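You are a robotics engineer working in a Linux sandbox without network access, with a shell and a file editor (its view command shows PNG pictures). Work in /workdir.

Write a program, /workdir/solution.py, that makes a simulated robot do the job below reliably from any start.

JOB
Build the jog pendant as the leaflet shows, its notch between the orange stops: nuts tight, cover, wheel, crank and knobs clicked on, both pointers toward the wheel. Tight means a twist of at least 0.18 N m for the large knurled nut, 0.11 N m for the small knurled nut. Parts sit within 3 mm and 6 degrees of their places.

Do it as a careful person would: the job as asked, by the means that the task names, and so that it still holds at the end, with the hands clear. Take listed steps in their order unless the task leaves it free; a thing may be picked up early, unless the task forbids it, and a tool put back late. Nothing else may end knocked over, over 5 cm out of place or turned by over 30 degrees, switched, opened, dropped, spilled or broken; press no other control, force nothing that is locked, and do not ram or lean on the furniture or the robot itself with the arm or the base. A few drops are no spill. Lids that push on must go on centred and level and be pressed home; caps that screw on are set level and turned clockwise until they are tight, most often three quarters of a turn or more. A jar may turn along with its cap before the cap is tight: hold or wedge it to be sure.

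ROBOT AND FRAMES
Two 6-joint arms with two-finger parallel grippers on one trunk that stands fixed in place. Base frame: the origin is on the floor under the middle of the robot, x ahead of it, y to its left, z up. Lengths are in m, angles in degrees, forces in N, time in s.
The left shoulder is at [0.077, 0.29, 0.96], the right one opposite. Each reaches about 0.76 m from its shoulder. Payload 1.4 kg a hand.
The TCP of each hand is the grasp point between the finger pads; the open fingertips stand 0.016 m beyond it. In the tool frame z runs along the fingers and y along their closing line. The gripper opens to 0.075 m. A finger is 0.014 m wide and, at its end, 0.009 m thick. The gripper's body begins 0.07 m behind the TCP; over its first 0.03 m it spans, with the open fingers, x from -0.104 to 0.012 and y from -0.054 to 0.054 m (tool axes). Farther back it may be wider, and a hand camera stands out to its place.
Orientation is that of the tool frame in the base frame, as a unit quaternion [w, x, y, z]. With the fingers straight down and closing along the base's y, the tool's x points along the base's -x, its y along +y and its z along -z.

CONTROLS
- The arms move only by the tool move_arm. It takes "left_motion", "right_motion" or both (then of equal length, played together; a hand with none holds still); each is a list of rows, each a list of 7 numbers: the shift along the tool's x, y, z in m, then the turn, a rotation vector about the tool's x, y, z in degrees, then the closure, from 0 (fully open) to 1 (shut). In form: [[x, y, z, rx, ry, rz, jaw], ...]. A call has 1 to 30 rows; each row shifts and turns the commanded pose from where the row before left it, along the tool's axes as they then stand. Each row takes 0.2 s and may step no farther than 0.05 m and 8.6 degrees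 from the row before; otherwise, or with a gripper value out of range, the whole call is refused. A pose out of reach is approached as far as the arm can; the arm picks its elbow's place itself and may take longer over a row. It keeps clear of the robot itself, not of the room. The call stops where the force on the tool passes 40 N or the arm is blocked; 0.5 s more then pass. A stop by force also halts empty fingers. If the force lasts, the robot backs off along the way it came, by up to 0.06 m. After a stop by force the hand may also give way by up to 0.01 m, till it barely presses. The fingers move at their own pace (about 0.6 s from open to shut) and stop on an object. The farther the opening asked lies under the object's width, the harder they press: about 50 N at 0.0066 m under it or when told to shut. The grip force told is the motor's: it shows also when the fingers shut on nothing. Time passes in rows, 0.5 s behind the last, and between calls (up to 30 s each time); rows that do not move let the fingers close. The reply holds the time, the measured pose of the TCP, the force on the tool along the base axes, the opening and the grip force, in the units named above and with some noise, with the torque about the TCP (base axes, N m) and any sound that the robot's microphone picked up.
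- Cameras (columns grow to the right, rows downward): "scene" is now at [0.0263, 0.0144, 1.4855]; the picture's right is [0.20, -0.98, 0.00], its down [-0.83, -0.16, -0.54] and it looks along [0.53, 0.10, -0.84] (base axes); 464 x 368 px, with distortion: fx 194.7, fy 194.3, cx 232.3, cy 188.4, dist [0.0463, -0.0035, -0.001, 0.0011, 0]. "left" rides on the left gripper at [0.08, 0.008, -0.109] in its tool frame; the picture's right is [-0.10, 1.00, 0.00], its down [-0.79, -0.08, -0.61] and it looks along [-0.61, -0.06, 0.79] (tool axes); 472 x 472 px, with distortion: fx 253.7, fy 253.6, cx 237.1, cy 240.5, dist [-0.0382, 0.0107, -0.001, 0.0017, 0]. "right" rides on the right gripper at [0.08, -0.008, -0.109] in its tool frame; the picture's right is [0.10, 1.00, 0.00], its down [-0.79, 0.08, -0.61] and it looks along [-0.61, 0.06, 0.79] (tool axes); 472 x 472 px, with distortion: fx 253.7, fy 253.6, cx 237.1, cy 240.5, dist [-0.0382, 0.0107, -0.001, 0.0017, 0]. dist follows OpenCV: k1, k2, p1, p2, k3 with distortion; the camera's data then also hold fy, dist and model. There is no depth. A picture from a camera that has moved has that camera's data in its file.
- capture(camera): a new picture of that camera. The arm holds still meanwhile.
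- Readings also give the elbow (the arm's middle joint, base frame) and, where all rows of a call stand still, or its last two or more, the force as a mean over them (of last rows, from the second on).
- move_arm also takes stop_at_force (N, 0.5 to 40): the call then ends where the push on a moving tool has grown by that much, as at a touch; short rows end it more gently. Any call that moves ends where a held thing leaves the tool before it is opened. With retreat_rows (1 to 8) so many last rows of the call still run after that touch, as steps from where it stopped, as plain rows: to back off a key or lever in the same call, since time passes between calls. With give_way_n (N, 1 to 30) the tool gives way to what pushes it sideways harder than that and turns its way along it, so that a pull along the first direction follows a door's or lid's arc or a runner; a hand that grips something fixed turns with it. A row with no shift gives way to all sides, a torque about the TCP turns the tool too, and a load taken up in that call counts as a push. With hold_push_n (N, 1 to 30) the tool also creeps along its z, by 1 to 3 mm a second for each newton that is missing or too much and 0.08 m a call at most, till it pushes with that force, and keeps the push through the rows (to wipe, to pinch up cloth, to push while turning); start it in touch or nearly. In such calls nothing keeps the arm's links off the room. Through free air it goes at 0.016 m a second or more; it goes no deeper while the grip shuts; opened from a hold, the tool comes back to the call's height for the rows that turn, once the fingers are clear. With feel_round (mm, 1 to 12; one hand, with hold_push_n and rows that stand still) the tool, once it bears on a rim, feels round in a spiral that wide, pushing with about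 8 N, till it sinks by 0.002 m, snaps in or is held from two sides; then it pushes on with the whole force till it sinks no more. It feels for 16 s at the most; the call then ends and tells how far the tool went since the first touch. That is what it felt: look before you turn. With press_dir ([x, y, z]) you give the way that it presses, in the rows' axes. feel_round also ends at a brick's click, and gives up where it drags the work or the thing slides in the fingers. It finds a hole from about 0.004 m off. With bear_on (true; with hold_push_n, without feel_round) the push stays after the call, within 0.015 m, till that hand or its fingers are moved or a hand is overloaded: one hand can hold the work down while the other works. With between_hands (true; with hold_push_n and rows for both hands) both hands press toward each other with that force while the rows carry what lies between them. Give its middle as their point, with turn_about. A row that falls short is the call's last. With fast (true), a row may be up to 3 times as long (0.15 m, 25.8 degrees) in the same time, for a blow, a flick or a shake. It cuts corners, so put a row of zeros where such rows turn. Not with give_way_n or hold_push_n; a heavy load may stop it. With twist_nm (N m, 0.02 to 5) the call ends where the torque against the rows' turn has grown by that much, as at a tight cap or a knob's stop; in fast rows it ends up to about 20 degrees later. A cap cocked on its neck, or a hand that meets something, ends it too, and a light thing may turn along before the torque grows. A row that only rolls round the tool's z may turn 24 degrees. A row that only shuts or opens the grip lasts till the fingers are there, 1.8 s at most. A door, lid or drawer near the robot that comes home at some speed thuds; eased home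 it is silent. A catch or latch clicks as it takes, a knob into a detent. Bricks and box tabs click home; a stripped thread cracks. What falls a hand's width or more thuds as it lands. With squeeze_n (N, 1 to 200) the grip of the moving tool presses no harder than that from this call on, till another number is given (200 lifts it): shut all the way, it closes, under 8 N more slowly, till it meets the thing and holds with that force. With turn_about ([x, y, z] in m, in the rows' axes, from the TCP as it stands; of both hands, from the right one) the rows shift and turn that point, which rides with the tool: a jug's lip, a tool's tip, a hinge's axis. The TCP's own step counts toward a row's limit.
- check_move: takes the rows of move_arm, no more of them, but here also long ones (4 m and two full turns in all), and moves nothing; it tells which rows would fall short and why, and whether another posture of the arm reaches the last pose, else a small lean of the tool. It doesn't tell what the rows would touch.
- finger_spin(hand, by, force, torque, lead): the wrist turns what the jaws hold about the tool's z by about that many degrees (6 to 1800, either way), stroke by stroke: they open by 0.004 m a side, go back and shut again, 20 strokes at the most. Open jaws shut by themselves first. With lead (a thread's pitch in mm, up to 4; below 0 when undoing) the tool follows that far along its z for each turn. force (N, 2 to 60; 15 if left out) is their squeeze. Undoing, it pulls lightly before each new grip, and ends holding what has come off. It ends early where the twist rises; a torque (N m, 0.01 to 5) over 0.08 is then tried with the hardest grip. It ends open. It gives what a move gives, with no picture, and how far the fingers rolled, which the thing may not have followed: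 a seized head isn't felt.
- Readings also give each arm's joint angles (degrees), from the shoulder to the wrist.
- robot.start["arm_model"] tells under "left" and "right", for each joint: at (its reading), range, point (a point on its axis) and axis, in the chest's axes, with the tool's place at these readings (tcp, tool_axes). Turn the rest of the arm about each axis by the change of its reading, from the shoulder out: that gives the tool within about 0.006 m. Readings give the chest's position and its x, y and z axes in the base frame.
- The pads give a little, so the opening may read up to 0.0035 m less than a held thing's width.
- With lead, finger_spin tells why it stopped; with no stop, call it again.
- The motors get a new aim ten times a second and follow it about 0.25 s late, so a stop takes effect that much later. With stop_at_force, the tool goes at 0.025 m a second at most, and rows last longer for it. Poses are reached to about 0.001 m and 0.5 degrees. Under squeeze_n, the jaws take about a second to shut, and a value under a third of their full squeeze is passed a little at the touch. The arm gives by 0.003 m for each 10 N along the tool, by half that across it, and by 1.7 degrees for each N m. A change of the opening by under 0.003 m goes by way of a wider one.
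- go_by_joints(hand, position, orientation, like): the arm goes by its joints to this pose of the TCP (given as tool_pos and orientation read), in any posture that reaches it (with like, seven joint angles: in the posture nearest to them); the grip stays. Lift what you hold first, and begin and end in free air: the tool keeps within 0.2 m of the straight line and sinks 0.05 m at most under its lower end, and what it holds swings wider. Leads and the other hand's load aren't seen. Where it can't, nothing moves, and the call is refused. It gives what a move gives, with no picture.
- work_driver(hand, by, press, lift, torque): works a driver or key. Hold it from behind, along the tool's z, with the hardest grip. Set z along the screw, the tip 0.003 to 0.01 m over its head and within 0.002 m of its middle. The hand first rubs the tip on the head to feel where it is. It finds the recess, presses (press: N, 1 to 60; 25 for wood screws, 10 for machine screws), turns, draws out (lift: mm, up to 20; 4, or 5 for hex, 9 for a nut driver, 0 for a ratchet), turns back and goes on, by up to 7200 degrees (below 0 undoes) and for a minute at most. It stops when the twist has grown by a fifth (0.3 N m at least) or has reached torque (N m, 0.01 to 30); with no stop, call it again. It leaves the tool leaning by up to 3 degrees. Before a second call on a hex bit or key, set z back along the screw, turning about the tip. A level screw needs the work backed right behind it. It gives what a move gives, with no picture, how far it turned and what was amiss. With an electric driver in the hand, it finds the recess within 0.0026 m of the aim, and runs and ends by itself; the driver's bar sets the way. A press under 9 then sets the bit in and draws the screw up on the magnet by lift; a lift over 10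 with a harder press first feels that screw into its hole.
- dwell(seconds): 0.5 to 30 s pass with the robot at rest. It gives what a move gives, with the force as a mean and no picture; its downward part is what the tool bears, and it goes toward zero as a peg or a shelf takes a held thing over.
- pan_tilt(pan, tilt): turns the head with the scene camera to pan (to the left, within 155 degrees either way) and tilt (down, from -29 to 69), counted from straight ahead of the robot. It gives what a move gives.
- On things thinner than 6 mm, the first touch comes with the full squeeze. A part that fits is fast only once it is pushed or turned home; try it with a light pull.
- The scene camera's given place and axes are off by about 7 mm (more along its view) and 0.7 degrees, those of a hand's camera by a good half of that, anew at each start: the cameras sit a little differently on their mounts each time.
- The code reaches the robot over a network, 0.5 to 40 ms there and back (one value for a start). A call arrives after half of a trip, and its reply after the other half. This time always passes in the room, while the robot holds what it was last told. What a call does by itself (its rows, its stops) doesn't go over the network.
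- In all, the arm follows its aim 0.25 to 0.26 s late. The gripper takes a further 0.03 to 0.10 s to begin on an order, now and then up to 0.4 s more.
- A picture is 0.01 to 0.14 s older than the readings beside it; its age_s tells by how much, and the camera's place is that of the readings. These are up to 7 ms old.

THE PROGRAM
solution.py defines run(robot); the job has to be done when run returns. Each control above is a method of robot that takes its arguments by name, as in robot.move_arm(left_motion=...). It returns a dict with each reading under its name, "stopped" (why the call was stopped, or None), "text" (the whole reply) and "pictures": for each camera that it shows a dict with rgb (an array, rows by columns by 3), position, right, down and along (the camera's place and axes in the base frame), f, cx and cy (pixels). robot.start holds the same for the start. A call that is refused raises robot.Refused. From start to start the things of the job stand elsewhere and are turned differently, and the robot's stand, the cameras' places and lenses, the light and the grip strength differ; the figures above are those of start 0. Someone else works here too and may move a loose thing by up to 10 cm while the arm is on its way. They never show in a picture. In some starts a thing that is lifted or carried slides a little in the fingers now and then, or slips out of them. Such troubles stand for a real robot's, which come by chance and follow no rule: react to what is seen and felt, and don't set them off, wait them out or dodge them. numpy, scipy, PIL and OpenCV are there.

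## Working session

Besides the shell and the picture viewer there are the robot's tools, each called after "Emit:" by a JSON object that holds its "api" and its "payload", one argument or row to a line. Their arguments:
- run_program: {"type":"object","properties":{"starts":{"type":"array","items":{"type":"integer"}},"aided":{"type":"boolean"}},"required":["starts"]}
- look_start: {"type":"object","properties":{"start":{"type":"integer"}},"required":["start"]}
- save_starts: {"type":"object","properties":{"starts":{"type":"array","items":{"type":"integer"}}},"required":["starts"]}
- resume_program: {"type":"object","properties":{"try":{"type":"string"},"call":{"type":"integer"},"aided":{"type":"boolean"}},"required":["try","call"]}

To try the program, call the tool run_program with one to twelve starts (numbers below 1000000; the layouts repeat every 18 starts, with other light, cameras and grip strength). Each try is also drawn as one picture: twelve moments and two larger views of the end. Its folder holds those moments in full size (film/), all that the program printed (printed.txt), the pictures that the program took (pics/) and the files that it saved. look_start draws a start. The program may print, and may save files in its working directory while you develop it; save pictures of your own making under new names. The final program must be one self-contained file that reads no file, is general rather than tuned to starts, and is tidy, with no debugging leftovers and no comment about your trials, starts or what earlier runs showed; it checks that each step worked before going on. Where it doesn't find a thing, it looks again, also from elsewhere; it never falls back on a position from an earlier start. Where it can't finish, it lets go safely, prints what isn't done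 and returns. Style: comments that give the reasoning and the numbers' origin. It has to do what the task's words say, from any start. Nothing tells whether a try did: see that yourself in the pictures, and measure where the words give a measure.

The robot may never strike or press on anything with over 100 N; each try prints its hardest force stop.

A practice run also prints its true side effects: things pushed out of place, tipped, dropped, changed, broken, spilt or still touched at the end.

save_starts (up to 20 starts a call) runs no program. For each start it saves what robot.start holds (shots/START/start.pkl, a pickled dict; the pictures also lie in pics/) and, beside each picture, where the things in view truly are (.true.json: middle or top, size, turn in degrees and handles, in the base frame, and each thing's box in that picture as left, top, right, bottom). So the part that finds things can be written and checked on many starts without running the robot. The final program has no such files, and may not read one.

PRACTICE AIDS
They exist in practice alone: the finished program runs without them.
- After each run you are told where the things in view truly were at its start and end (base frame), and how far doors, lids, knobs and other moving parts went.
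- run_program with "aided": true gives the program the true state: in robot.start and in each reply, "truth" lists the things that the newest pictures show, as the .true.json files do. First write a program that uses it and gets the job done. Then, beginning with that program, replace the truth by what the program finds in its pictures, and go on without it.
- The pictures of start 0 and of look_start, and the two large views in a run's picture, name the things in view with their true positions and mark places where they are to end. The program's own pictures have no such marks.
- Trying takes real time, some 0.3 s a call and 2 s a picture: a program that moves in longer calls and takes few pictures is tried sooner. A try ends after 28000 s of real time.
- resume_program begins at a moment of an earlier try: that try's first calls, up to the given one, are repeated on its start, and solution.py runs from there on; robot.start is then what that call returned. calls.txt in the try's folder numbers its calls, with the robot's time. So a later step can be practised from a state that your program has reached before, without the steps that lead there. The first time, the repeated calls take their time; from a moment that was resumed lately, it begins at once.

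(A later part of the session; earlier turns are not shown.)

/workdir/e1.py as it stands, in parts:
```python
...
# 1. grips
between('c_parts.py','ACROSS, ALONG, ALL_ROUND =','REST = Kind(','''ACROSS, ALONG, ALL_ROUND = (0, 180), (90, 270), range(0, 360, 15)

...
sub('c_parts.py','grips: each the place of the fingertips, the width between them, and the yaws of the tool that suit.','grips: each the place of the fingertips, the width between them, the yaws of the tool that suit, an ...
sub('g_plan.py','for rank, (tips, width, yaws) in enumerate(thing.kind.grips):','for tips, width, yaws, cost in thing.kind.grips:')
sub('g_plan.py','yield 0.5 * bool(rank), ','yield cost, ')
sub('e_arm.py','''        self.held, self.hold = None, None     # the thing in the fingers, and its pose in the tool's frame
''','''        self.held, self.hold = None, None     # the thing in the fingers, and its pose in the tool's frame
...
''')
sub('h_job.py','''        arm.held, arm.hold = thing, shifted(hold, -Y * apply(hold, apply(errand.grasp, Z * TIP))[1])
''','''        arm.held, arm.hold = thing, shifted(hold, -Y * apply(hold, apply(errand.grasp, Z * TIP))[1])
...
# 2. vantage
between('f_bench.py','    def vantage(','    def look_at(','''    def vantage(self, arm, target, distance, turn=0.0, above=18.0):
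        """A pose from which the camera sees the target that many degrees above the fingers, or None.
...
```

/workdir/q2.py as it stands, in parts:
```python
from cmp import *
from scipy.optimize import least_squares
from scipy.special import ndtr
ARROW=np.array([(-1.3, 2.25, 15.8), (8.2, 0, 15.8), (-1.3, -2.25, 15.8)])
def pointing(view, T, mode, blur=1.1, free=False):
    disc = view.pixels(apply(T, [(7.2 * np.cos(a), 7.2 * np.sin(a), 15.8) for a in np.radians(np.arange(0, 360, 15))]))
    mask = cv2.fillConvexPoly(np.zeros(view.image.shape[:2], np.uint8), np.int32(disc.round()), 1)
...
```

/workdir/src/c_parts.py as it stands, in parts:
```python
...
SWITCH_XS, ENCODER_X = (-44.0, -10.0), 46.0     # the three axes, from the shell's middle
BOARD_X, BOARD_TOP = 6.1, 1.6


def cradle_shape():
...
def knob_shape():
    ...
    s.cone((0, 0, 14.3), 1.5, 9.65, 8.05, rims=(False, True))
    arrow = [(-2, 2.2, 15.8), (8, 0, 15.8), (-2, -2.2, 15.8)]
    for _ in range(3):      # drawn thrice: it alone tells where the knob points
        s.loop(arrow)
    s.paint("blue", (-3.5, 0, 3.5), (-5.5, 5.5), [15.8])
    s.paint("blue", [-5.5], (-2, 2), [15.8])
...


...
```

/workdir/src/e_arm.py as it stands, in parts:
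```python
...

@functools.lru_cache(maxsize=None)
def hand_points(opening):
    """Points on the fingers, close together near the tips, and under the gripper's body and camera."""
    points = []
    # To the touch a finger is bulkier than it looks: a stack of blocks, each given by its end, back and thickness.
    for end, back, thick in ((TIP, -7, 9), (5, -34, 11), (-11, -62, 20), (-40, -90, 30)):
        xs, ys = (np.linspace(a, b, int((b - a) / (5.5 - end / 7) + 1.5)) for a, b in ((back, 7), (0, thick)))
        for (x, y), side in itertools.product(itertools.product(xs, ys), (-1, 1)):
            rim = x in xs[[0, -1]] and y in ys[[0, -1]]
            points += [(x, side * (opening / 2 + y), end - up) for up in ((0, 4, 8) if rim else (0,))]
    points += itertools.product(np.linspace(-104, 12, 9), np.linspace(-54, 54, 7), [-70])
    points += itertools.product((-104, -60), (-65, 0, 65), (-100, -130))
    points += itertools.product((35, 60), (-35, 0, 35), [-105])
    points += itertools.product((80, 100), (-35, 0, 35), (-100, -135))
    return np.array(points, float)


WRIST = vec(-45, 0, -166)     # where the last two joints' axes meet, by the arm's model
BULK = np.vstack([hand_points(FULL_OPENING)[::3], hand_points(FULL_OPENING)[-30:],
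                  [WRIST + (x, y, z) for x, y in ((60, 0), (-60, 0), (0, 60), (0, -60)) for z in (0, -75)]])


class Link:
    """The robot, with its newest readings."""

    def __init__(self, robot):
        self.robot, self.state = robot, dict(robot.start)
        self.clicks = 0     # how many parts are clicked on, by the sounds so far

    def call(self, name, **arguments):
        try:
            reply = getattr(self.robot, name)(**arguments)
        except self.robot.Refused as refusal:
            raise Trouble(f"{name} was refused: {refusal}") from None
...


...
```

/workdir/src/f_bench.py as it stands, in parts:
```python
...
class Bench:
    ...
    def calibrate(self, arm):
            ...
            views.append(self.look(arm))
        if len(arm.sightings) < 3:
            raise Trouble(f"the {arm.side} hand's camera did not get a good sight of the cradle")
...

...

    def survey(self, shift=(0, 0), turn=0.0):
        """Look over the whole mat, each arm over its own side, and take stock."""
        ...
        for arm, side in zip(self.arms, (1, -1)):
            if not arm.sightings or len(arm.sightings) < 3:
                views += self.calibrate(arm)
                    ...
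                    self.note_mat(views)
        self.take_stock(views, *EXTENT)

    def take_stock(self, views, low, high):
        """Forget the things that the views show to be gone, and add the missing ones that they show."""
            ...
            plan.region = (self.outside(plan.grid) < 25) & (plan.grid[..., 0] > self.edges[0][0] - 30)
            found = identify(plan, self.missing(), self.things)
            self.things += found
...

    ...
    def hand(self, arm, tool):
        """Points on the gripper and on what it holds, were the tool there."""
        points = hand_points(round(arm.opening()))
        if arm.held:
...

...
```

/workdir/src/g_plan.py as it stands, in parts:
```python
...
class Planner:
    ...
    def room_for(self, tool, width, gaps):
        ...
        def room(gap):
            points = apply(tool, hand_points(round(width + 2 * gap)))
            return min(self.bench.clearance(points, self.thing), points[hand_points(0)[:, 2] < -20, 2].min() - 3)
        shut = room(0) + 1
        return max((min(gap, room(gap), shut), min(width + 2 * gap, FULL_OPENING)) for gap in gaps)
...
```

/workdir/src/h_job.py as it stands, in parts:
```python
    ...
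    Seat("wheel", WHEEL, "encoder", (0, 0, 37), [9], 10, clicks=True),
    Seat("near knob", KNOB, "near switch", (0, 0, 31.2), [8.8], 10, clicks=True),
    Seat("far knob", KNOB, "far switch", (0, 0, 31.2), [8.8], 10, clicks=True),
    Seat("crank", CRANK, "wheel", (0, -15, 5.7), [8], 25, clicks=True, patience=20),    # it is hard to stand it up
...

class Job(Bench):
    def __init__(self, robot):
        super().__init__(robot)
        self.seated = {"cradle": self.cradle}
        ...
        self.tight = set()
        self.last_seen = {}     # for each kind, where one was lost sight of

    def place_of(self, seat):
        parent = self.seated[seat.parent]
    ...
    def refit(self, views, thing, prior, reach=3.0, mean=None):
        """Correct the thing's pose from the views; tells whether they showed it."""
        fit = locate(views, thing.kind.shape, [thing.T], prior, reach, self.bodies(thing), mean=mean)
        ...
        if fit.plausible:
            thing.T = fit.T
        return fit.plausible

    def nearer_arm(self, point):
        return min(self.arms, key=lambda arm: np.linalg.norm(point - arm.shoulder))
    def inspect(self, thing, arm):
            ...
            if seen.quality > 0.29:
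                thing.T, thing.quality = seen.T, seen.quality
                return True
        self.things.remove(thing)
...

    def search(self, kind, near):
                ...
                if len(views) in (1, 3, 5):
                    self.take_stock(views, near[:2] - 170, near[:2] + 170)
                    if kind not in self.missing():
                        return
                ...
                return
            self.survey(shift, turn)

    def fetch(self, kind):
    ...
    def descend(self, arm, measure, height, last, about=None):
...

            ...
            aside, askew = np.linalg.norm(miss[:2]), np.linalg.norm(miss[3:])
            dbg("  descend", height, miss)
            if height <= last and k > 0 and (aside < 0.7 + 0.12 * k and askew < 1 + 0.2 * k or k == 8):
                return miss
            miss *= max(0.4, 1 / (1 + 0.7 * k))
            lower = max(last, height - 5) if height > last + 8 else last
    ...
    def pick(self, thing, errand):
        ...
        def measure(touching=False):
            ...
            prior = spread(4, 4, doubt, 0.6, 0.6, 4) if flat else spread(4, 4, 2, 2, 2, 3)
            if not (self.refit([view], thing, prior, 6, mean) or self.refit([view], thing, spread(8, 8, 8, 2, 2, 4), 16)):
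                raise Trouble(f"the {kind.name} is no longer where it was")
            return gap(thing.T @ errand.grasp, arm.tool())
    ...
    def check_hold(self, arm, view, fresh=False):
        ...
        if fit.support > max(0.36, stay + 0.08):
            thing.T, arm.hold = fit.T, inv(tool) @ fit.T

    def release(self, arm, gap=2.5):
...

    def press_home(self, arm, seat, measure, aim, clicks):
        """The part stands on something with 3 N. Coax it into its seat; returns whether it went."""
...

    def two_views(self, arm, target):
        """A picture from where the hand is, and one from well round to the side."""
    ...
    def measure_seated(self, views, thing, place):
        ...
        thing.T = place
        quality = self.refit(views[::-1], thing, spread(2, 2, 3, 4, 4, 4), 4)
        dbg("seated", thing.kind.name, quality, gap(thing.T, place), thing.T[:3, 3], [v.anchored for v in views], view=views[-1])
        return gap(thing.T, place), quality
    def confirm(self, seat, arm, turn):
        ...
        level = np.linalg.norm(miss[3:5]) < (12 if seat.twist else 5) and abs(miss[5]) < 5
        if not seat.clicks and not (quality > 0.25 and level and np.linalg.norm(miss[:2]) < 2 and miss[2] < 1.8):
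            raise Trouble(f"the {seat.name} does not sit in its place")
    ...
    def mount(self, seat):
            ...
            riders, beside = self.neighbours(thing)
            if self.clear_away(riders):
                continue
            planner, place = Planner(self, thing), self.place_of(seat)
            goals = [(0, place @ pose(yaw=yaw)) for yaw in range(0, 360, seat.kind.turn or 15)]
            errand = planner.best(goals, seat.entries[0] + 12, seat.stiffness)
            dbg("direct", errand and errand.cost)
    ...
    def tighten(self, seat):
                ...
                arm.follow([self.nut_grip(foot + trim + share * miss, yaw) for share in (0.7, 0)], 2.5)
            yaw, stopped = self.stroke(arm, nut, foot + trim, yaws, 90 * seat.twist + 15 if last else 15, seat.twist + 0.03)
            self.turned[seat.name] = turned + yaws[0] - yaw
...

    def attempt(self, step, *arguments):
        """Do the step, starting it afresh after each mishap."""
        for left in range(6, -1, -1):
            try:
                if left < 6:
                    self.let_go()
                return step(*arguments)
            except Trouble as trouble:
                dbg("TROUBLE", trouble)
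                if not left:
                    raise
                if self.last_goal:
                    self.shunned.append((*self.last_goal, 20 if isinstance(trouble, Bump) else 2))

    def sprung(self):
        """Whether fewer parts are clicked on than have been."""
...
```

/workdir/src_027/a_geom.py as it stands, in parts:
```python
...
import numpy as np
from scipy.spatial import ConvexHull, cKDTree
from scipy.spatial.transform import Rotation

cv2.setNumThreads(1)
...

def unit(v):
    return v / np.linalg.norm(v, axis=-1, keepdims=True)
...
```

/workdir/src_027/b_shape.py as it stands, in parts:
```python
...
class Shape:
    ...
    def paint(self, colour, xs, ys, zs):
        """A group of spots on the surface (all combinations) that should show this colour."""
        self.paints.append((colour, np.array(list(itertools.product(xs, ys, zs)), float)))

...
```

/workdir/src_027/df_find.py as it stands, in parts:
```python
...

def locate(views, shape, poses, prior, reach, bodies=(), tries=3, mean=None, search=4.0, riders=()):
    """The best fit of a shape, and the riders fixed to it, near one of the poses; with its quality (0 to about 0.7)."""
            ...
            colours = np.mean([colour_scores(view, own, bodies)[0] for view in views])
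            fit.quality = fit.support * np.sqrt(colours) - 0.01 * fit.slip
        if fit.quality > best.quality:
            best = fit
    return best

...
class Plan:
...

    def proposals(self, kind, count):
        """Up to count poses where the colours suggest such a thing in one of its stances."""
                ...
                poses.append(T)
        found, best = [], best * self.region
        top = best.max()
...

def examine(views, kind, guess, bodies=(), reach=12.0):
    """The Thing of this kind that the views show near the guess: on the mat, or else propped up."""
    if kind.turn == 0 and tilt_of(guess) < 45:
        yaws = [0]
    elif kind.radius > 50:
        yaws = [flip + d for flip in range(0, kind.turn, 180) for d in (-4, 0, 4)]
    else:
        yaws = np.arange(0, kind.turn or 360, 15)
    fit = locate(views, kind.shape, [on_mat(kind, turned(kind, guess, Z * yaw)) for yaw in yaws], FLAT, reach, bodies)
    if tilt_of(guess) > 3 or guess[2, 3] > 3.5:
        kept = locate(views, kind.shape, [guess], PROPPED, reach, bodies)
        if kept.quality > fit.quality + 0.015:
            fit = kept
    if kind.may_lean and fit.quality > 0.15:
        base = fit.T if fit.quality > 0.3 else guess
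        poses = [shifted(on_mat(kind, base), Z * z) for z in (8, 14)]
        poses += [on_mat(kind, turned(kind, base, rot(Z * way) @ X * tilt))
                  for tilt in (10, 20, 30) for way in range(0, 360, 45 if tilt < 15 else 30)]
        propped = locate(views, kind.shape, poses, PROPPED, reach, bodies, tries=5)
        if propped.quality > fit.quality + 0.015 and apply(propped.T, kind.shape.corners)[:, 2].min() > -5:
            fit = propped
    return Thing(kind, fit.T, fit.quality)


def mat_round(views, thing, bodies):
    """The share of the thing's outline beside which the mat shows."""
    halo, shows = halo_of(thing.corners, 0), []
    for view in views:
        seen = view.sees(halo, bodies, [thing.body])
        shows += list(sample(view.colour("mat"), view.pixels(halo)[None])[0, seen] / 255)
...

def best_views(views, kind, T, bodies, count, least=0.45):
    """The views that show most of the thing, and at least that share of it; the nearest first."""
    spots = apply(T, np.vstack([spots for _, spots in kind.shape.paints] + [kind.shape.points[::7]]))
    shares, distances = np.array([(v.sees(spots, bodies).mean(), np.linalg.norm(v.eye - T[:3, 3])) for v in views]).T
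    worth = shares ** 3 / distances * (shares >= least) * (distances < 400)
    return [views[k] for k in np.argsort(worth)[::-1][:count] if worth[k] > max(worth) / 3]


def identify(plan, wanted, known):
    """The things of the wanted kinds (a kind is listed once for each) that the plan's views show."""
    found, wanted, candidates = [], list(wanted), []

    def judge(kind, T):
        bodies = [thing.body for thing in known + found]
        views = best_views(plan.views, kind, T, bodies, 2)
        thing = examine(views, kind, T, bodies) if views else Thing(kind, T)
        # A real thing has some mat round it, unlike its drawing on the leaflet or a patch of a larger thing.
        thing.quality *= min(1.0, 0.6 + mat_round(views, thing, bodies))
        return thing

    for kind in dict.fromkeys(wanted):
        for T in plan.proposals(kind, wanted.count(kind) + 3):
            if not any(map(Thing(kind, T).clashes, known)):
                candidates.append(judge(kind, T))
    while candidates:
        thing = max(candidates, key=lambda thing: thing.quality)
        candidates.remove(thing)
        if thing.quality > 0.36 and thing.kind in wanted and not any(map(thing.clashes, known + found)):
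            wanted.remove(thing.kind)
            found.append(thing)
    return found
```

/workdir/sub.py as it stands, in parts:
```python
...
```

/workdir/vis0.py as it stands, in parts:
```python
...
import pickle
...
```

```bash
cd /workdir; cat > e2.py <<'EOF'
from sub import *
sub('h_job.py','''        """Correct the thing's pose from the views; tells whether they showed it."""''','''        """Correct the thing's pose from the views, and return the fit."""''')
sub('h_job.py','        return fit.plausible\n','        return fit\n')
sub('h_job.py','''            if not (self.refit([view], thing, prior, 6, mean) or self.refit([view], thing, spread(8, 8, 8, 2, 2, 4), 16)):
''','''            if not self.refit([view], thing, prior, 6, mean).plausible and \\
                    self.refit([view], thing, spread(8, 8, 8, 2, 2, 4), 16).quality < 0.3:
''')
sub('h_job.py','''        quality = self.refit(views[::-1], thing, spread(2, 2, 3, 4, 4, 4), 4)
''','''        quality = self.refit(views[::-1], thing, spread(2, 2, 3, 4, 4, 4), 4).quality
        thing.T = trued(views, thing, self.bodies(thing))
''')
sub('h_job.py','miss[2] < 1.8):','miss[2] < 2.8):')

# 4. examine
sub('df_find.py','''def locate(views, shape, poses, prior, reach, bodies=(), tries=3, mean=None, search=4.0, riders=()):''',
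'''def sunk(points, bodies):
    """How deep the points lie in the mat or in the bodies."""
    return -min([points[:, 2].min()] + [shape.distance(apply(inv(T), points)).min() for shape, T in bodies])


def locate(views, shape, poses, prior, reach, bodies=(), tries=3, mean=None, search=4.0, riders=(), skin=None):''')
sub('df_find.py','''- 0.01 * fit.slip
''','''- 0.01 * fit.slip
            if skin is not None:
                fit.quality -= 0.03 * max(0.0, sunk(apply(fit.T, skin), bodies) - 2.5)
''')
between('df_find.py','def examine(','def mat_round','''def examine(views, kind, guess, bodies=(), reach=12.0):
    """The Thing of this kind that the views show near the guess: on the mat, or else propped up."""
    def best_of(poses, prior, tries=3):
        return locate(views, kind.shape, poses, prior, reach, bodies, tries, skin=kind.skin if kind.may_lean else None)

    if kind.turn == 0 and tilt_of(guess) < 45:
        yaws = [0]
    elif kind.radius > 50:
        yaws = [flip + d for flip in range(0, kind.turn, 180) for d in (-4, 0, 4)]
    else:
        yaws = np.arange(0, kind.turn or 360, 15)
    poses, propped = [turned(kind, guess, Z * yaw) for yaw in yaws], []
    fit = best_of([on_mat(kind, T) for T in poses], FLAT)
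    if tilt_of(guess) > 3 or guess[2, 3] > 3.5:
        propped.append(best_of([guess] if kind.may_lean else poses, PROPPED))
    best = max([fit] + propped, key=lambda fit: fit.quality)
    if kind.may_lean and best.quality > 0.15:
        base = best.T if best.quality > 0.3 else guess
        level = pose(base[:3, 3] * (1, 1, 0), yaw=yaw_of(base))
        propped.append(best_of([shifted(level, Z * z) for z in (8, 13, 17)], PROPPED))
        propped.append(best_of([on_mat(kind, turned(kind, level, rot(Z * way) @ X * tilt))
                                for tilt in (10, 20, 30) for way in range(0, 360, 45 if tilt < 15 else 30)], PROPPED, 5))
    best = max([fit] + propped, key=lambda other: other.quality - 0.015 * (other is not fit))
    # What seems to lie a little inside its support is nearer to the camera than it looks.
    nearer = unit(views[0].eye - best.T[:3, 3]) * np.clip(sunk(apply(best.T, kind.skin), bodies), 0, 3) * (best is not fit)
    return Thing(kind, shifted(best.T, nearer), best.quality)


''')
between('df_find.py','def best_views(',None,'''def best_views(views, kind, T, bodies, count, least=0.45):
    """The views that show most of the thing, and at least that share of it: near ones, from different sides."""
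    spots = apply(T, np.vstack([spots for _, spots in kind.shape.paints] + [kind.shape.points[::7]]))
    rays = np.array([view.eye - T[:3, 3] for view in views])
    shares, distances = np.array([view.sees(spots, bodies).mean() for view in views]), np.linalg.norm(rays, axis=1)
    worth = shares ** 3 / distances * (shares >= least) * (distances < 400)
    worth[worth < worth.max() / 3], chosen = 0, []
    while len(chosen) < count and worth.any():
        chosen.append(worth.argmax())
        worth *= np.minimum(1, np.linalg.norm(unit(rays) - unit(rays[chosen[-1]]), axis=1) / 0.4)
    return [views[k] for k in chosen]


def identify(plan, wanted, known, floors=(0,)):
    """The things of the wanted kinds (a kind is listed once for each) that the plan's views show at these heights."""
    found, wanted, candidates, bodies = [], list(wanted), [], [thing.body for thing in known]

    def judge(kind, T):
        views = best_views(plan.views, kind, T, bodies, 2)
        thing = examine(views, kind, T, bodies) if views else Thing(kind, T)
        if 0.2 < thing.quality < 0.43 and len(views) > 1:       # far from the cradle, two views may disagree
            alone = examine(views[:1], kind, T, bodies)
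            alone.quality -= 0.07
            thing = max(thing, alone, key=lambda thing: thing.quality)
        # A real thing has some mat round it, unlike its drawing on the leaflet or a patch of a larger thing.
        thing.quality *= min(1.0, 0.6 + mat_round(views, thing, bodies))
        return thing

    for kind, floor in itertools.product(dict.fromkeys(wanted), floors):
        for stance in kind.stances:
            for T in plan.proposals(kind, shifted(stance, Z * floor), wanted.count(kind) + 3):
                if not any(map(Thing(kind, T).clashes, known)):
                    candidates.append(judge(kind, T))
    for thing in sorted(candidates, key=lambda thing: -thing.quality):
        if thing.quality > 0.36 and thing.kind in wanted and not any(map(thing.clashes, known + found)):
            wanted.remove(thing.kind)
            found.append(thing)
    return found
''')
between('df_find.py','    def proposals(','        found, best = [], best * self.region','''    def proposals(self, kind, stance, count):
        """Up to count poses where the colours suggest such a thing in that stance."""
        best, which, poses = np.zeros(self.grid.shape[:2]), np.zeros(self.grid.shape[:2], int), []
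        for yaw in np.arange(0, max(kind.turn, 1) if tilt_of(stance) < 1 else 360, 7.5 if kind.radius > 50 else 22.5):
            T = pose(yaw=yaw) @ stance
            groups = [self.mean_over(colour, apply(T, spots)) for colour, spots in kind.shape.paints]
            colour, spots = kind.shape.paints[0]
            halo = halo_of(apply(T, kind.shape.corners), apply(T, spots)[:, 2].mean())
            score = np.prod(np.array(groups) + 0.05, axis=0) ** (1 / len(groups))
            score *= 1 - 0.8 * self.mean_over(colour, halo)
            which[score > best] = len(poses)
            best = np.maximum(best, score)
            poses.append(T)
''')
# 6. pointer
open('/workdir/src/df_find.py','a').write('''

def pointer_turn(view, T):
    """The turn that lays a blurred white triangle best on the knob's pointer, whose edges are too short to fit."""
    rim = view.pixels(apply(T, [rot(Z * angle) @ (7.2, 0, 15.8) for angle in range(0, 360, 15)]))
    top = cv2.fillConvexPoly(np.zeros(view.image.shape[:2], np.uint8), np.int32(rim.round()), 1) > 0
    uv, (red, _, blue) = np.argwhere(top)[:, ::-1], view.image[top].T
    whiteness = red / (blue + 1)

    def misfit(move):
        corners = view.pixels(apply(T @ pose((*move[:2], 0), yaw=move[2]), POINTER))
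        inward = unit(np.roll(corners, -1, axis=0) - corners)[:, ::-1] * (-1, 1)
        inside = ndtr(((uv[:, None] - corners) * inward).sum(axis=2) / 1.1)      # the lens blurs by 1.1 px
        triangle = np.maximum(inside[:, 0] + inside[:, 1] - 1, 0) * inside[:, 2]
        terms = np.c_[triangle, np.ones(len(uv)), uv - uv.mean(axis=0)]
        weights = np.linalg.lstsq(terms, whiteness, rcond=None)[0]
        return terms @ (np.maximum(weights[0], 0), *weights[1:]) - whiteness

    start = min((vec(0, 0, yaw) for yaw in range(-180, 180, 15)), key=lambda move: misfit(move).var())
    fit = least_squares(misfit, start, x_scale=(1, 1, 10), max_nfev=20)
    return fit.x[2] if fit.fun.var() < 0.35 * whiteness.var() else None


def trued(views, thing, bodies):
    """The pose of a wheel or knob turned to agree with its mark, which the fit of its whole outline hardly heeds."""
    if thing.kind not in (WHEEL, KNOB):
        return thing.T
    turns = []
    for view in views:
        fit = fit_edges([view], [(thing.kind.shape, pose())], thing.T, spread(2, 2, 2, 0.5, 0.5, 10), bodies)
        if fit.support < 0.35 or angle_between(view.eye - thing.middle, thing.T[:3, 2]) > 52:
            continue
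        turn = yaw_of(inv(thing.T) @ fit.T)
        if thing.kind is WHEEL:
            turns.append(turn)
        elif view.sees(apply(fit.T, POINTER), bodies).all() and (more := pointer_turn(view, fit.T)) is not None:
            turns.append(wrap(turn + more))
    dbg("trued", thing.kind.name, vec(*turns), quiet=True)
    return thing.T @ pose(yaw=np.mean(turns) if turns else 0)
''')
sub('a_geom.py','from scipy.spatial import ConvexHull, cKDTree\nfrom scipy.spatial.transform import Rotation\n','from scipy.optimize import least_squares\nfrom scipy.spatial import ConvexHull, cKDTree\nfrom scipy.spatial.transform import Rotation\nfrom scipy.special import ndtr\n')
sub('c_parts.py','BOARD_X, BOARD_TOP = 6.1, 1.6\n','BOARD_X, BOARD_TOP = 6.1, 1.6\nPOINTER = np.array([(-1.3, 2.25, 15.8), (8.2, 0, 15.8), (-1.3, -2.25, 15.8)])      # on top of a knob\n')
sub('c_parts.py','''    arrow = [(-2, 2.2, 15.8), (8, 0, 15.8), (-2, -2.2, 15.8)]
    for _ in range(3):      # drawn thrice: it alone tells where the knob points
        s.loop(arrow)
''','''    for _ in range(3):      # drawn thrice: it alone tells where the knob points
        s.loop(POINTER)
''')
sub('h_job.py','''            thing.T, arm.hold = fit.T, inv(tool) @ fit.T
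''','''            thing.T = fit.T
        thing.T = trued([view], thing, bodies)
        arm.hold = inv(tool) @ thing.T
''')
sub('h_job.py','''                thing.T, thing.quality = seen.T, seen.quality
''','''                thing.T, thing.quality = trued(views, seen, self.bodies(thing)), seen.quality
''')
EOF
python3 e2.py; python3 --version; cat > q7.py <<'EOF'
from cmp import *
D=[]
for run in ('027_start7','027_start0','027_start9'):
    R=load_rec(run); C=cradle_of(R)
    for i in sorted(R['views']):
        if run[-1]!='9' and i<380 and i>30 or run[-1]=='9' and i>300: continue
        v=None
        for tn,kind in (('selector knob',KNOB),('hand wheel',WHEEL)):
            tr=[t for t in R['caps'][i-1][2].get('truth',[]) if t['name']==tn]
            if not tr: continue
            v=v or getview(R,i)
            for n,T in v.named:
                if n!=kind.name: continue
                mid=apply(T,kind.middle); d=np.linalg.norm(mid-v.eye)
                for t in tr:
                    if np.linalg.norm(apply(inv(C),np.array(t['centre'])*1000)-mid)<5 and d<215:
                        for off in (-6,6):
                            th=Thing(kind,T@pose(yaw=off)); U=trued([v],th,[b for b in v.things if b[1] is not T])
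                            D.append([kind is KNOB,int(run[-1]),i,d,90-angle_between(v.eye-mid,T[:3,2]),np.allclose(U,th.T),wrap(yaw_of(U)-t['yaw']-90)])
D=np.array(D)
for k in (0,1):
  for lo,hi in ((0,160),(160,215)):
    s=D[(D[:,0]==k)&(D[:,3]>lo)&(D[:,3]<=hi)]; u=s[s[:,5]==0]; print('knob' if k else 'wheel',lo,len(s),len(u),np.sqrt((u[:,6]**2).mean()),np.abs(u[:,6]).max(), u[np.abs(u[:,6])>3][:8,1:])
EOF
python3 q7.py
```

```text
Python 3.13.15
wheel 0 194 116 5.341482697620414 9.946739724449287 [[  7.   402.   114.67  53.08   0.    -6.55]
 [  7.   402.   114.67  53.08   0.     5.45]
 [  7.   405.   115.49  53.95   0.    -6.52]
 [  7.   405.   115.49  53.95   0.     5.44]
 [  7.   420.   136.86  71.08   0.    -6.56]
 [  7.   420.   136.86  71.08   0.     5.43]
 [  7.   449.    88.48  72.14   0.    -9.81]
 [  7.   449.    88.48  72.14   0.     7.74]]
wheel 160 198 82 1.7220163909261985 10.411800785509541 [[  7.   448.   212.71  38.16   0.    -3.71]
 [  7.   448.   212.71  38.16   0.    10.41]
 [  7.   487.   195.57  51.31   0.     6.17]
 [  9.   297.   195.3   65.4    0.    -7.29]]
knob 0 260 136 1.0033281530079865 2.802783694379798 []
knob 160 182 74 1.0319416553865304 3.1035502398395067 [[  0.   506.   207.93  44.11   0.     3.01]
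 [  0.   506.   207.93  44.11   0.     3.1 ]]
```

```bash
cd /workdir; cat > e3.py <<'EOF'
from sub import *
between('df_find.py','def trued(',None,'''def eyelet_turn(view, T):
    """The turn that lays the wheel's eyelet best on the brass in the picture."""
    turns, (_, spots) = np.arange(-25, 25.1, 0.5), WHEEL.shape.paints[-1]
    uv = view.pixels(np.array([apply(T @ pose(yaw=turn), spots) for turn in turns]))
    brass = np.float32(view.tone[..., 2])
    warmth = sample(brass, uv).mean(axis=1)
    weights = np.maximum(0, warmth - (0.7 * warmth.max() + 0.3 * warmth.min()))
    return weights @ turns / weights.sum() if warmth.max() > 0.25 else None


def trued(views, thing, bodies):
    """The pose of a wheel or knob turned to agree with its mark, which the fit of its whole outline hardly heeds."""
    if thing.kind not in (WHEEL, KNOB):
        return thing.T
    mark, turn_of = (POINTER, pointer_turn) if thing.kind is KNOB else (WHEEL.shape.paints[-1][1], eyelet_turn)
    turns = []
    for view in views:
        fit = fit_edges([view], [(thing.kind.shape, pose())], thing.T, spread(2, 2, 2, 0.5, 0.5, 0.5), bodies)
        steep = angle_between(view.eye - thing.middle, thing.T[:3, 2]) < 52
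        if fit.support > 0.35 and steep and view.sees(apply(fit.T, mark), bodies).all():
            turns.append(turn_of(view, fit.T))
    turns = [turn for turn in turns if turn is not None]
    dbg("trued", thing.kind.name, vec(*turns), quiet=True)
    return thing.T @ pose(yaw=np.mean(turns) if turns else 0)
''')
EOF
python3 e3.py; python3 q7.py
```

```text
wheel 0 194 104 1.1104535142032355 2.6066614965619124 []
wheel 160 198 65 0.9401499971385812 3.5566427578625053 [[  9.   297.   195.3   65.4    0.     3.56]]
knob 0 260 136 1.0087992778217154 2.9899538328754716 []
knob 160 182 76 0.9708247427774434 2.4079555804514143 []
```

```bash
cd /workdir; cat > e4.py <<'EOF'
from sub import *
between('e_arm.py','@functools.lru_cache(maxsize=None)\ndef hand_points','class Link','''@functools.lru_cache(maxsize=None)
def finger_points(opening):
    """Points on the fingers, close together near the tips."""
    points = []
    # To the touch a finger is bulkier than it looks: a stack of blocks, each given by its end, back and thickness.
    for end, back, thick in ((TIP, -7, 9), (5, -34, 11), (-11, -62, 20), (-40, -90, 30)):
        xs, ys = (np.linspace(a, b, int((b - a) / (5.5 - end / 7) + 1.5)) for a, b in ((back, 7), (0, thick)))
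        for (x, y), side in itertools.product(itertools.product(xs, ys), (-1, 1)):
            rim = x in xs[[0, -1]] and y in ys[[0, -1]]
            points += [(x, side * (opening / 2 + y), end - up) for up in ((0, 4, 8) if rim else (0,))]
    return np.array(points)


def grid(xs, ys, zs):
    return np.array(list(itertools.product(xs, ys, zs)), float)


WRIST = vec(-45, 0, -166)     # where the last two joints' axes meet, by the arm's model
BODY = np.vstack([grid(np.linspace(-104, 12, 11), np.linspace(-54, 54, 10), [-70]),
                  grid((-104, -60), (-65, 0, 65), (-100, -130))])
# What has to stay off the walls: the gripper, the camera and the wrist.
BULK = np.vstack([finger_points(FULL_OPENING)[::3], BODY, grid((35, 60, 80, 100), (-35, 0, 35), (-100, -135)),
                  [WRIST + (x, y, z) for x, y in ((60, 0), (-60, 0), (0, 60), (0, -60)) for z in (0, -75)]])
# What may meet things on the bench besides the fingers. The camera's housing is not told, so it is taken large.
UNDERSIDE = np.vstack([BODY, grid(np.linspace(20, 108, 9), np.linspace(-40, 40, 8), [-93]),
                       grid([108], np.linspace(-40, 40, 8), (-105, -117, -129, -141))])


def hand_points(opening):
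    return np.vstack([UNDERSIDE, finger_points(round(opening))])


''')
sub('g_plan.py','''            points = apply(tool, hand_points(round(width + 2 * gap)))
            return min(self.bench.clearance(points, self.thing), points[hand_points(0)[:, 2] < -20, 2].min() - 3)
''','''            points = apply(tool, hand_points(width + 2 * gap))
            return min(self.bench.clearance(points, self.thing), points[:len(UNDERSIDE), 2].min())
''')
sub('f_bench.py','hand_points(round(arm.opening()))','hand_points(arm.opening())')
# move grid() to the geometry, and use it in paint
s=open('/workdir/src/e_arm.py').read(); g='''def grid(xs, ys, zs):
    return np.array(list(itertools.product(xs, ys, zs)), float)


'''
open('/workdir/src/e_arm.py','w').write(s.replace(g,''))
sub('a_geom.py','def unit(v):',g+'def unit(v):')
sub('b_shape.py','np.array(list(itertools.product(xs, ys, zs)), float)','grid(xs, ys, zs)')

# floors
sub('f_bench.py','def survey(self, shift=(0, 0), turn=0.0):','def survey(self, shift=(0, 0), turn=0.0, floors=(0,)):')
sub('f_bench.py','self.take_stock(views, *EXTENT)','self.take_stock(views, *EXTENT, floors)')
sub('f_bench.py','def take_stock(self, views, low, high):','def take_stock(self, views, low, high, floors=(0,)):')
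sub('f_bench.py','identify(plan, self.missing(), self.things)','identify(plan, self.missing(), self.things, floors)')
sub('f_bench.py','if not arm.sightings or len(arm.sightings) < 3:','if len(arm.sightings) < 3:')
sub('h_job.py','''                    self.take_stock(views, near[:2] - 170, near[:2] + 170)
''','''                    self.take_stock(views, near[:2] - 170, near[:2] + 170, (0,) if len(views) < 5 else FLOORS)
''')
sub('h_job.py','''            self.survey(shift, turn)
''','''            self.survey(shift, turn, (0,) if turn > 0 else FLOORS)
''')
sub('h_job.py','''

class Job(Bench):''','''FLOORS = (0, 13, 24, 45)        # what a stray part may lie on: the mat, the cover or cradle, the board, the pendant
# What is least sure is how far a held part is from the camera, so later tries aim this much farther or nearer.
AIMS = (0, 0, 0, 1, -1, 0, 2, -2, 0.6, -0.6, 0, 3, -3, 1.5, -1.5, 0, 0.6, -0.6, 1, -1)


class Job(Bench):''')
sub('h_job.py','[8.8], 10, clicks=True),\n    Seat("far','[8.8], 8, clicks=True),\n    Seat("far')
sub('h_job.py','[8.8], 10, clicks=True),','[8.8], 8, clicks=True),')
sub('h_job.py','''            dbg("  descend", height, miss)
''','''            dbg("  descend", height, miss)
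            if aside > 25 or askew > 25:
                raise Trouble("a part is not where it was thought to be")
''')
between('h_job.py','    def press_home(','    def two_views(','''    def shove(self, arm, seat, measure, toward, clicks):
        """Coax a part that stands on something into its seat, and press it till it clicks; returns the miss that is left."""
        # On a chamfer, a harder push that leans toward the seat slides it in. A part that is nearer to the
        # camera than it seems would look just the same, so the push leans that way as well.
        pressed = np.r_[6 * unit(toward[:2] + 0.6 * unit(self.sight_of(arm)[:2])), -14]
        arm.creep(pressed)
        while seat.clicks and self.link.clicks <= clicks and arm.push() < 17 and pressed[2] > -40 \\
                and measure()[2] > 2.5 - seat.entries[-1]:
            step = np.r_[-0.5 * pressed[:2], -10]
            arm.creep(step)
            pressed = pressed + step
            dbg("pressed", seat.name, arm.push())
        arm.creep(-pressed, pace=5)
        miss = measure()
        dbg("shoved", seat.name, miss, arm.push())
        return miss

    def insert(self, seat, errand):
        """Take the held part to its seat and put it in, lifting it and aiming anew as long as it lands on the rim.

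        The heights are those commanded. The arm is soft: it bears down with 0.5 N for each mm that it is held up.
        """
        arm, turn = errand.arm, yaw_of(inv(self.place_of(seat)) @ errand.goal)
        height, clicks = seat.entries[0] + 12, self.link.clicks

        def measure():
            return self.offset(arm, seat, turn)

        def home(miss):
            return self.link.clicks > clicks if seat.clicks else self.is_home(arm, seat, miss)

        self.travel(arm, shifted(errand.goal, Z * height) @ inv(arm.hold))
        for entry, floor in zip(seat.entries, [entry + 3 for entry in seat.entries[1:]] + [-7]):
            for hop, farther in enumerate(AIMS):
                aim = np.r_[farther * unit(self.sight_of(arm)[:2]), 0, 0, 0, 0]
                if hop % 5 == 0:
                    height = entry + 3 - self.descend(arm, lambda: measure() + aim, height, entry + 3, arm.hold)[2]
                else:
                    arm.creep((mend + aim) * (1, 1, 0, 1, 1, 1) + (0, 0, 2, 0, 0, 0), -Z * 7, about=arm.hold)
                    height = entry + 3
                arm.creep(Z * (entry - 4 - height), pace=1)
                height = max(floor, entry - 11.5)
                arm.creep(Z * (height - entry + 4))
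                miss = measure()
                dbg("landed", seat.name, hop, miss, arm.push())
                mend = 0.5 * (miss + aim) - aim     # half of where it lands is chance
                entered = entry > 6 and -miss[2] < entry - 3        # less than that is within the error of a picture
                if entered and height > floor:
                    arm.creep(Z * (floor - height))
                    height, miss = floor, measure()
                    dbg("entered", seat.name, hop, miss, arm.push())
                if entered and (floor > 0 or home(miss)):
                    break
                if floor < 0 and (entered or home(miss) or hop % 3 == 2 and np.linalg.norm(miss[:2] + aim[:2]) < 3.5):
                    if home(self.shove(arm, seat, measure, miss + aim, clicks)):
                        break
                arm.creep(Z * (entry + 8 - height))
                height = entry + 8
            else:
                raise Trouble(f"the {seat.name} does not go into its place")
        return turn

''')
sub('h_job.py','''            if self.clear_away(riders):
                continue
''','''            if self.clear_away(riders):
                continue
            if riders and self.mishaps < 3:     # in the end it is lifted all the same, and what lies on it slides off
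                raise Trouble(f"the {riders[0].kind.name} lies on the {seat.kind.name}")
''')
sub('h_job.py','''        self.last_seen = {}     # for each kind, where one was lost sight of
''','''        self.last_seen = {}     # for each kind, where one was lost sight of
        self.mishaps = 0        # in the present step
''')
between('h_job.py','    def attempt(','    def sprung','''    def attempt(self, step, *arguments):
        """Do the step, starting it afresh after each mishap."""
        for self.mishaps in range(8):
            try:
                if self.mishaps:
                    self.let_go()
                return step(*arguments)
            except Trouble as trouble:
                dbg("TROUBLE", trouble)
                last_trouble = trouble
                if self.last_goal:
                    self.shunned.append((*self.last_goal, 20 if isinstance(trouble, Bump) else 2))
        raise last_trouble

''')
sub('h_job.py','90 * seat.twist + 15 if last else 15, seat.twist + 0.03)','90 * seat.twist + 15 if last else 15, seat.twist + 0.04)')
EOF
python3 e4.py; ./build.sh t_job.py; cat > q8.py <<'EOF'
# offline planning check from a checkpoint: vantage + errands for all loose things
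from dev import *
import sys,time
exec(open('src/z_dev.py').read())
def dbg(*a,**k): pass
class Fake:
    def __init__(s,st): s.start=st
def load(run,name=None):
    R=load_rec(run); st=R['check'][name or list(R['check'])[0]]
    b=restore(Job,Fake(R['log'][0][2]),st); b.mishaps=0
    for a in b.arms: a.width=None; a.drift=pose()
    return b,R
if __name__=='__main__':
  for run,p,yaw in (('027_start6',(-79,348,0),29),('027_start4',(-94,362,0),174)):
    b,R=load(run)
    for t in b.loose(GLAND): b.things.remove(t)
    g=Thing(GLAND,pose(p,yaw=yaw)@pose((4.2,0,0))); b.things.append(g); arm=b.arms[0]
    for turn in (-35,35):
        T=b.vantage(arm,g.middle,215,turn); print(turn, None if T is None else (T[:3,3],yaw_of(T@pose(yaw=180)),180-tilt_of(T)))
    t0=time.time(); e=Planner(b,g).aside(arm); print(e and (e.cost,e.width,180-tilt_of(e.grasp),e.goal[:3,3]),time.time()-t0)
EOF
python3 q8.py
```

```text
-35 (array([-46.03, 323.82, 102.07]), np.float64(-0.43727906144715695), np.float64(0.0))
35 (array([-86.94, 330.36, 103.88]), np.float64(69.56272093855284), np.float64(30.0))
(np.float64(9.737902325371033), 35.8, np.float64(20.0), array([-70., 310.,   0.])) 2.269097328186035
-35 (array([-73.85, 329.57, 109.3 ]), np.float64(-17.907798181218123), np.float64(0.0))
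35 (array([-109.67,  295.41,  111.32]), np.float64(52.09220181878188), np.float64(20.0))
(np.float64(12.506662993578017), 35.8, np.float64(30.0), array([-85., 295.,   0.])) 3.0703835487365723
```

```bash
cd /workdir; cat > q9.py <<'EOF'
from q8 import *
from layouts import layout
b,R=load('027_start7'); room,edges,mat=b.room,b.edges,b.mat
for s in range(int(sys.argv[1]),18,2):
    L=layout(s); st=pickle.load(open(f'shots/{s}/start.pkl','rb')); c=[t for t in L if 'cradle' in t['name']]
    if not c: print(s,'no cradle'); continue
    C=pose(np.r_[np.array(c[0]['centre'][:2])*1000,740]); j=Job(Fake(st)); j.room,j.edges,j.mat=room,edges,mat
    for a in j.arms: a.base=inv(C)
    j.things+=[Thing(NAMES[t['name']],truth_T(t,C)) for t in L if 'cradle' not in t['name']]
    for t in j.things[1:]:
        if t.T[2,3]<2.5: t.T[2,3]=0
    out=[]
    for t in j.things[1:]:
        p=t.middle
        if t.kind.grips and (abs(p[1])>270 or p[0]>150 or p[0]<-90 and abs(p[1])>200):
            e=Planner(j,t).aside(j.arms[0]); arm=j.nearer_arm(p-40*Y); v=[j.vantage(arm,p,205+t.kind.radius/2,k) is not None for k in (-35,35)]
            if not e or e.cost>6 or not all(v): out.append(f"{t.kind.name} {p[:2].round()} yaw {yaw_of(t.T):.0f} cost {e and round(e.cost,1)} v{sum(v)}")
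    print(s,len(j.things),'missing',[k.name for k in j.missing()],'|',' ; '.join(out),flush=True)
EOF
(python3 q9.py 0 > q9a.txt 2>&1 &  python3 q9.py 1 > q9b.txt 2>&1; wait); sort -n q9a.txt q9b.txt
```

```text
                                                            ~~~^^^^^^^^^^
                                                            ~~~^^^^^^^^^^
    C=pose(np.r_[np.array(c[0]['centre'][:2])*1000,740]); j=Job(Fake(st)); j.room,j.edges,j.mat=room,edges,mat
    C=pose(np.r_[np.array(c[0]['centre'][:2])*1000,740]); j=Job(Fake(st)); j.room,j.edges,j.mat=room,edges,mat
  File "/workdir/q9.py", line 7, in <module>
  File "/workdir/q9.py", line 7, in <module>
  File "<string>", line 115, in __init__
  File "<string>", line 115, in __init__
  File "<string>", line 13, in __init__
  File "<string>", line 13, in __init__
  File "<string>", line 46, in __init__
  File "<string>", line 46, in __init__
KeyError: 'arm_model'
KeyError: 'arm_model'
Traceback (most recent call last):
Traceback (most recent call last):
```

```bash
cd /workdir; sed -i "s/j=Job(Fake(st))/j=Job(Fake({**R['log'][0][2],**st}))/" q9.py; python3 -c "
import pickle; s=pickle.load(open('shots/3/start.pkl','rb')); print(list(s), s['chest position'])"; (python3 q9.py 0 > q9a.txt 2>&1 &  python3 q9.py 1 > q9b.txt 2>&1; wait); sort -n q9a.txt q9b.txt
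```

```text
['stopped', 'text', 'time_s', 'left_tool_pos', 'left_orientation', 'left_contact_force', 'left_wrist_torque', 'left_opening', 'left_gripper_force', 'left_joint angles', 'left_elbow', 'right_tool_pos', 'right_orientation', 'right_contact_force', 'right_wrist_torque', 'right_opening', 'right_gripper_force', 'right_joint angles', 'right_elbow', 'chest position', 'chest axes', 'head pan, tilt', 'pictures'] [0.0005, 0.0001, 0.9603]
0 15 missing ['crank', 'board rest', 'ring peg', 'crank block'] | rotary switch [213. -28.] yaw 67 cost 6.3 v2 ; knob [211. -74.] yaw 0 cost None v0
1 16 missing ['board rest', 'ring peg', 'crank block'] | scale ring [ -73. -328.] yaw -72 cost 8.9 v2
2 no cradle
3 no cradle
4 16 missing ['knob', 'ring peg', 'crank block'] | cable gland [-98. 362.] yaw 174 cost 19.2 v2 ; small nut [  -6. -308.] yaw 4 cost 11.2 v1
5 15 missing ['rotary switch', 'board rest', 'ring peg', 'crank block'] | 
6 no cradle
7 no cradle
8 16 missing ['cable gland', 'ring peg', 'crank block'] | encoder [165. -52.] yaw -38 cost 3.2 v1 ; rotary switch [238. 222.] yaw 138 cost 6.7 v2 ; small nut [  40. -295.] yaw -68 cost None v2
9 15 missing ['rotary switch', 'board rest', 'ring peg', 'crank block'] | small nut [  -4. -315.] yaw -11 cost 0.5 v1
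10 no cradle
11 15 missing ['encoder', 'board rest', 'ring peg', 'crank block'] | cable gland [ 74. 375.] yaw -133 cost None v2 ; small nut [  50. -300.] yaw -6 cost 0.8 v1
12 no cradle
13 no cradle
14 no cradle
15 no cradle
16 no cradle
17 no cradle
```

```bash
cd /workdir; grep -n "knob" runs/027_start0/log.txt | grep -v "DONE\|found" | head -12 | cut -c1-160; cat > q10.py <<'EOF'
from q8 import *
from layouts import layout
import json
for s in range(18):
    L=layout(s); st=pickle.load(open(f'shots/{s}/start.pkl','rb')); c=[t for t in L if 'cradle' in t['name']]
    p=st['pictures']['scene']; H=told_camera(p); rgb=p['rgb'].astype(float)
    o=(rgb[...,0]>2.2*rgb[...,2]+10)&(rgb[...,1]>0.28*rgb[...,0])&(rgb[...,1]<0.62*rgb[...,0])&(rgb[...,0]>110)
    uv=np.argwhere(o)[:,::-1]; v=View(p,H,[]); r=v.rays(uv.astype(float)); P=H[:3,3]+r*((762-H[2,3])/r[:,2:]); P=P[(np.abs(P[:,0]-350)<70)&(np.abs(P[:,1]-100)<150)]
    print(s,c and c[0]['centre'][:2],len(P),len(P) and (P.min(0)[:2]+P.max(0)[:2])/2+(71,0),apply(H,Z*(740-H[2,3])/H[2,2])[:2])
EOF
python3 q10.py
```

```text
1896:1374 1952s inspect knob 0.62 [-0.1 -0.2 0.3 -0.1 0.1 -5.0] tilt 0.39 [110.7 -94.6 8.2] #506
1898:1374 1952s relay knob right 2.83 [5.0 -80.0 0.0] 0.00
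1950:1414 2006s inspect knob 0.64 [0.9 0.2 0.2 0.1 0.3 2.1] tilt 1.36 [9.3 -75.7 8.4] #521
1952:1414 2006s errand near knob left 0.35 yaw -87.58 lean 0.00 open 33.80
2015:1451 2053s standing near knob [-0.2 0.6 0.7 0.0 -0.1 -0.0] 2.70
2021:1453 2055s shoved near knob [0.1 0.4 1.7 0.1 1.0 -0.0] 7.30
2026:1455 2057s eased near knob [0.1 0.2 1.4 0.4 -0.1 0.1] 1.00
2031:1463 2070s seated knob 0.49 [-0.2 0.4 -0.5 0.0 1.3 0.3] [-44.2 0.0 53.9] [True, True] #540
2032:1463 2070s CHECKPOINT near knob on
2037:1470 2086s inspect knob 0.58 [-0.2 1.2 -0.7 -0.1 0.1 -2.3] tilt 0.22 [209.9 -73.0 7.4] #542
2039:1470 2086s relay knob right 8.59 [5.0 -80.0 0.0] 0.00
2048:1477 2097s TROUBLE the knob is no longer where it wasTraceback (most recent call last):
  File "/workdir/q10.py", line 8, in <module>
    uv=np.argwhere(o)[:,::-1]; v=View(p,H,[]); r=v.rays(uv.astype(float)); P=H[:3,3]+r*((762-H[2,3])/r[:,2:]); P=P[(np.abs(P[:,0]-350)<70)&(np.abs(P[:,1]-100)<150)]
                                                 ~~~~~~^^^^^^^^^^^^^^^^^^
  File "<string>", line 70, in rays
cv2.error: OpenCV(4.12.0) /io/opencv/modules/calib3d/src/undistort.dispatch.cpp:347: error: (-215:Assertion failed) CV_IS_MAT(_src) && CV_IS_MAT(_dst) && (_src->rows == 1 || _src->cols == 1) && (_dst->rows == 1 || _dst->cols == 1) && _src->cols + _src->rows - 1 == _dst->rows + _dst->cols - 1 && (CV_MAT_TYPE(_src->type) == CV_32FC2 || CV_MAT_TYPE(_src->type) == CV_64FC2) && (CV_MAT_TYPE(_dst->type) == CV_32FC2 || CV_MAT_TYPE(_dst->type) == CV_64FC2) in function 'cvUndistortPointsInternal'
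```

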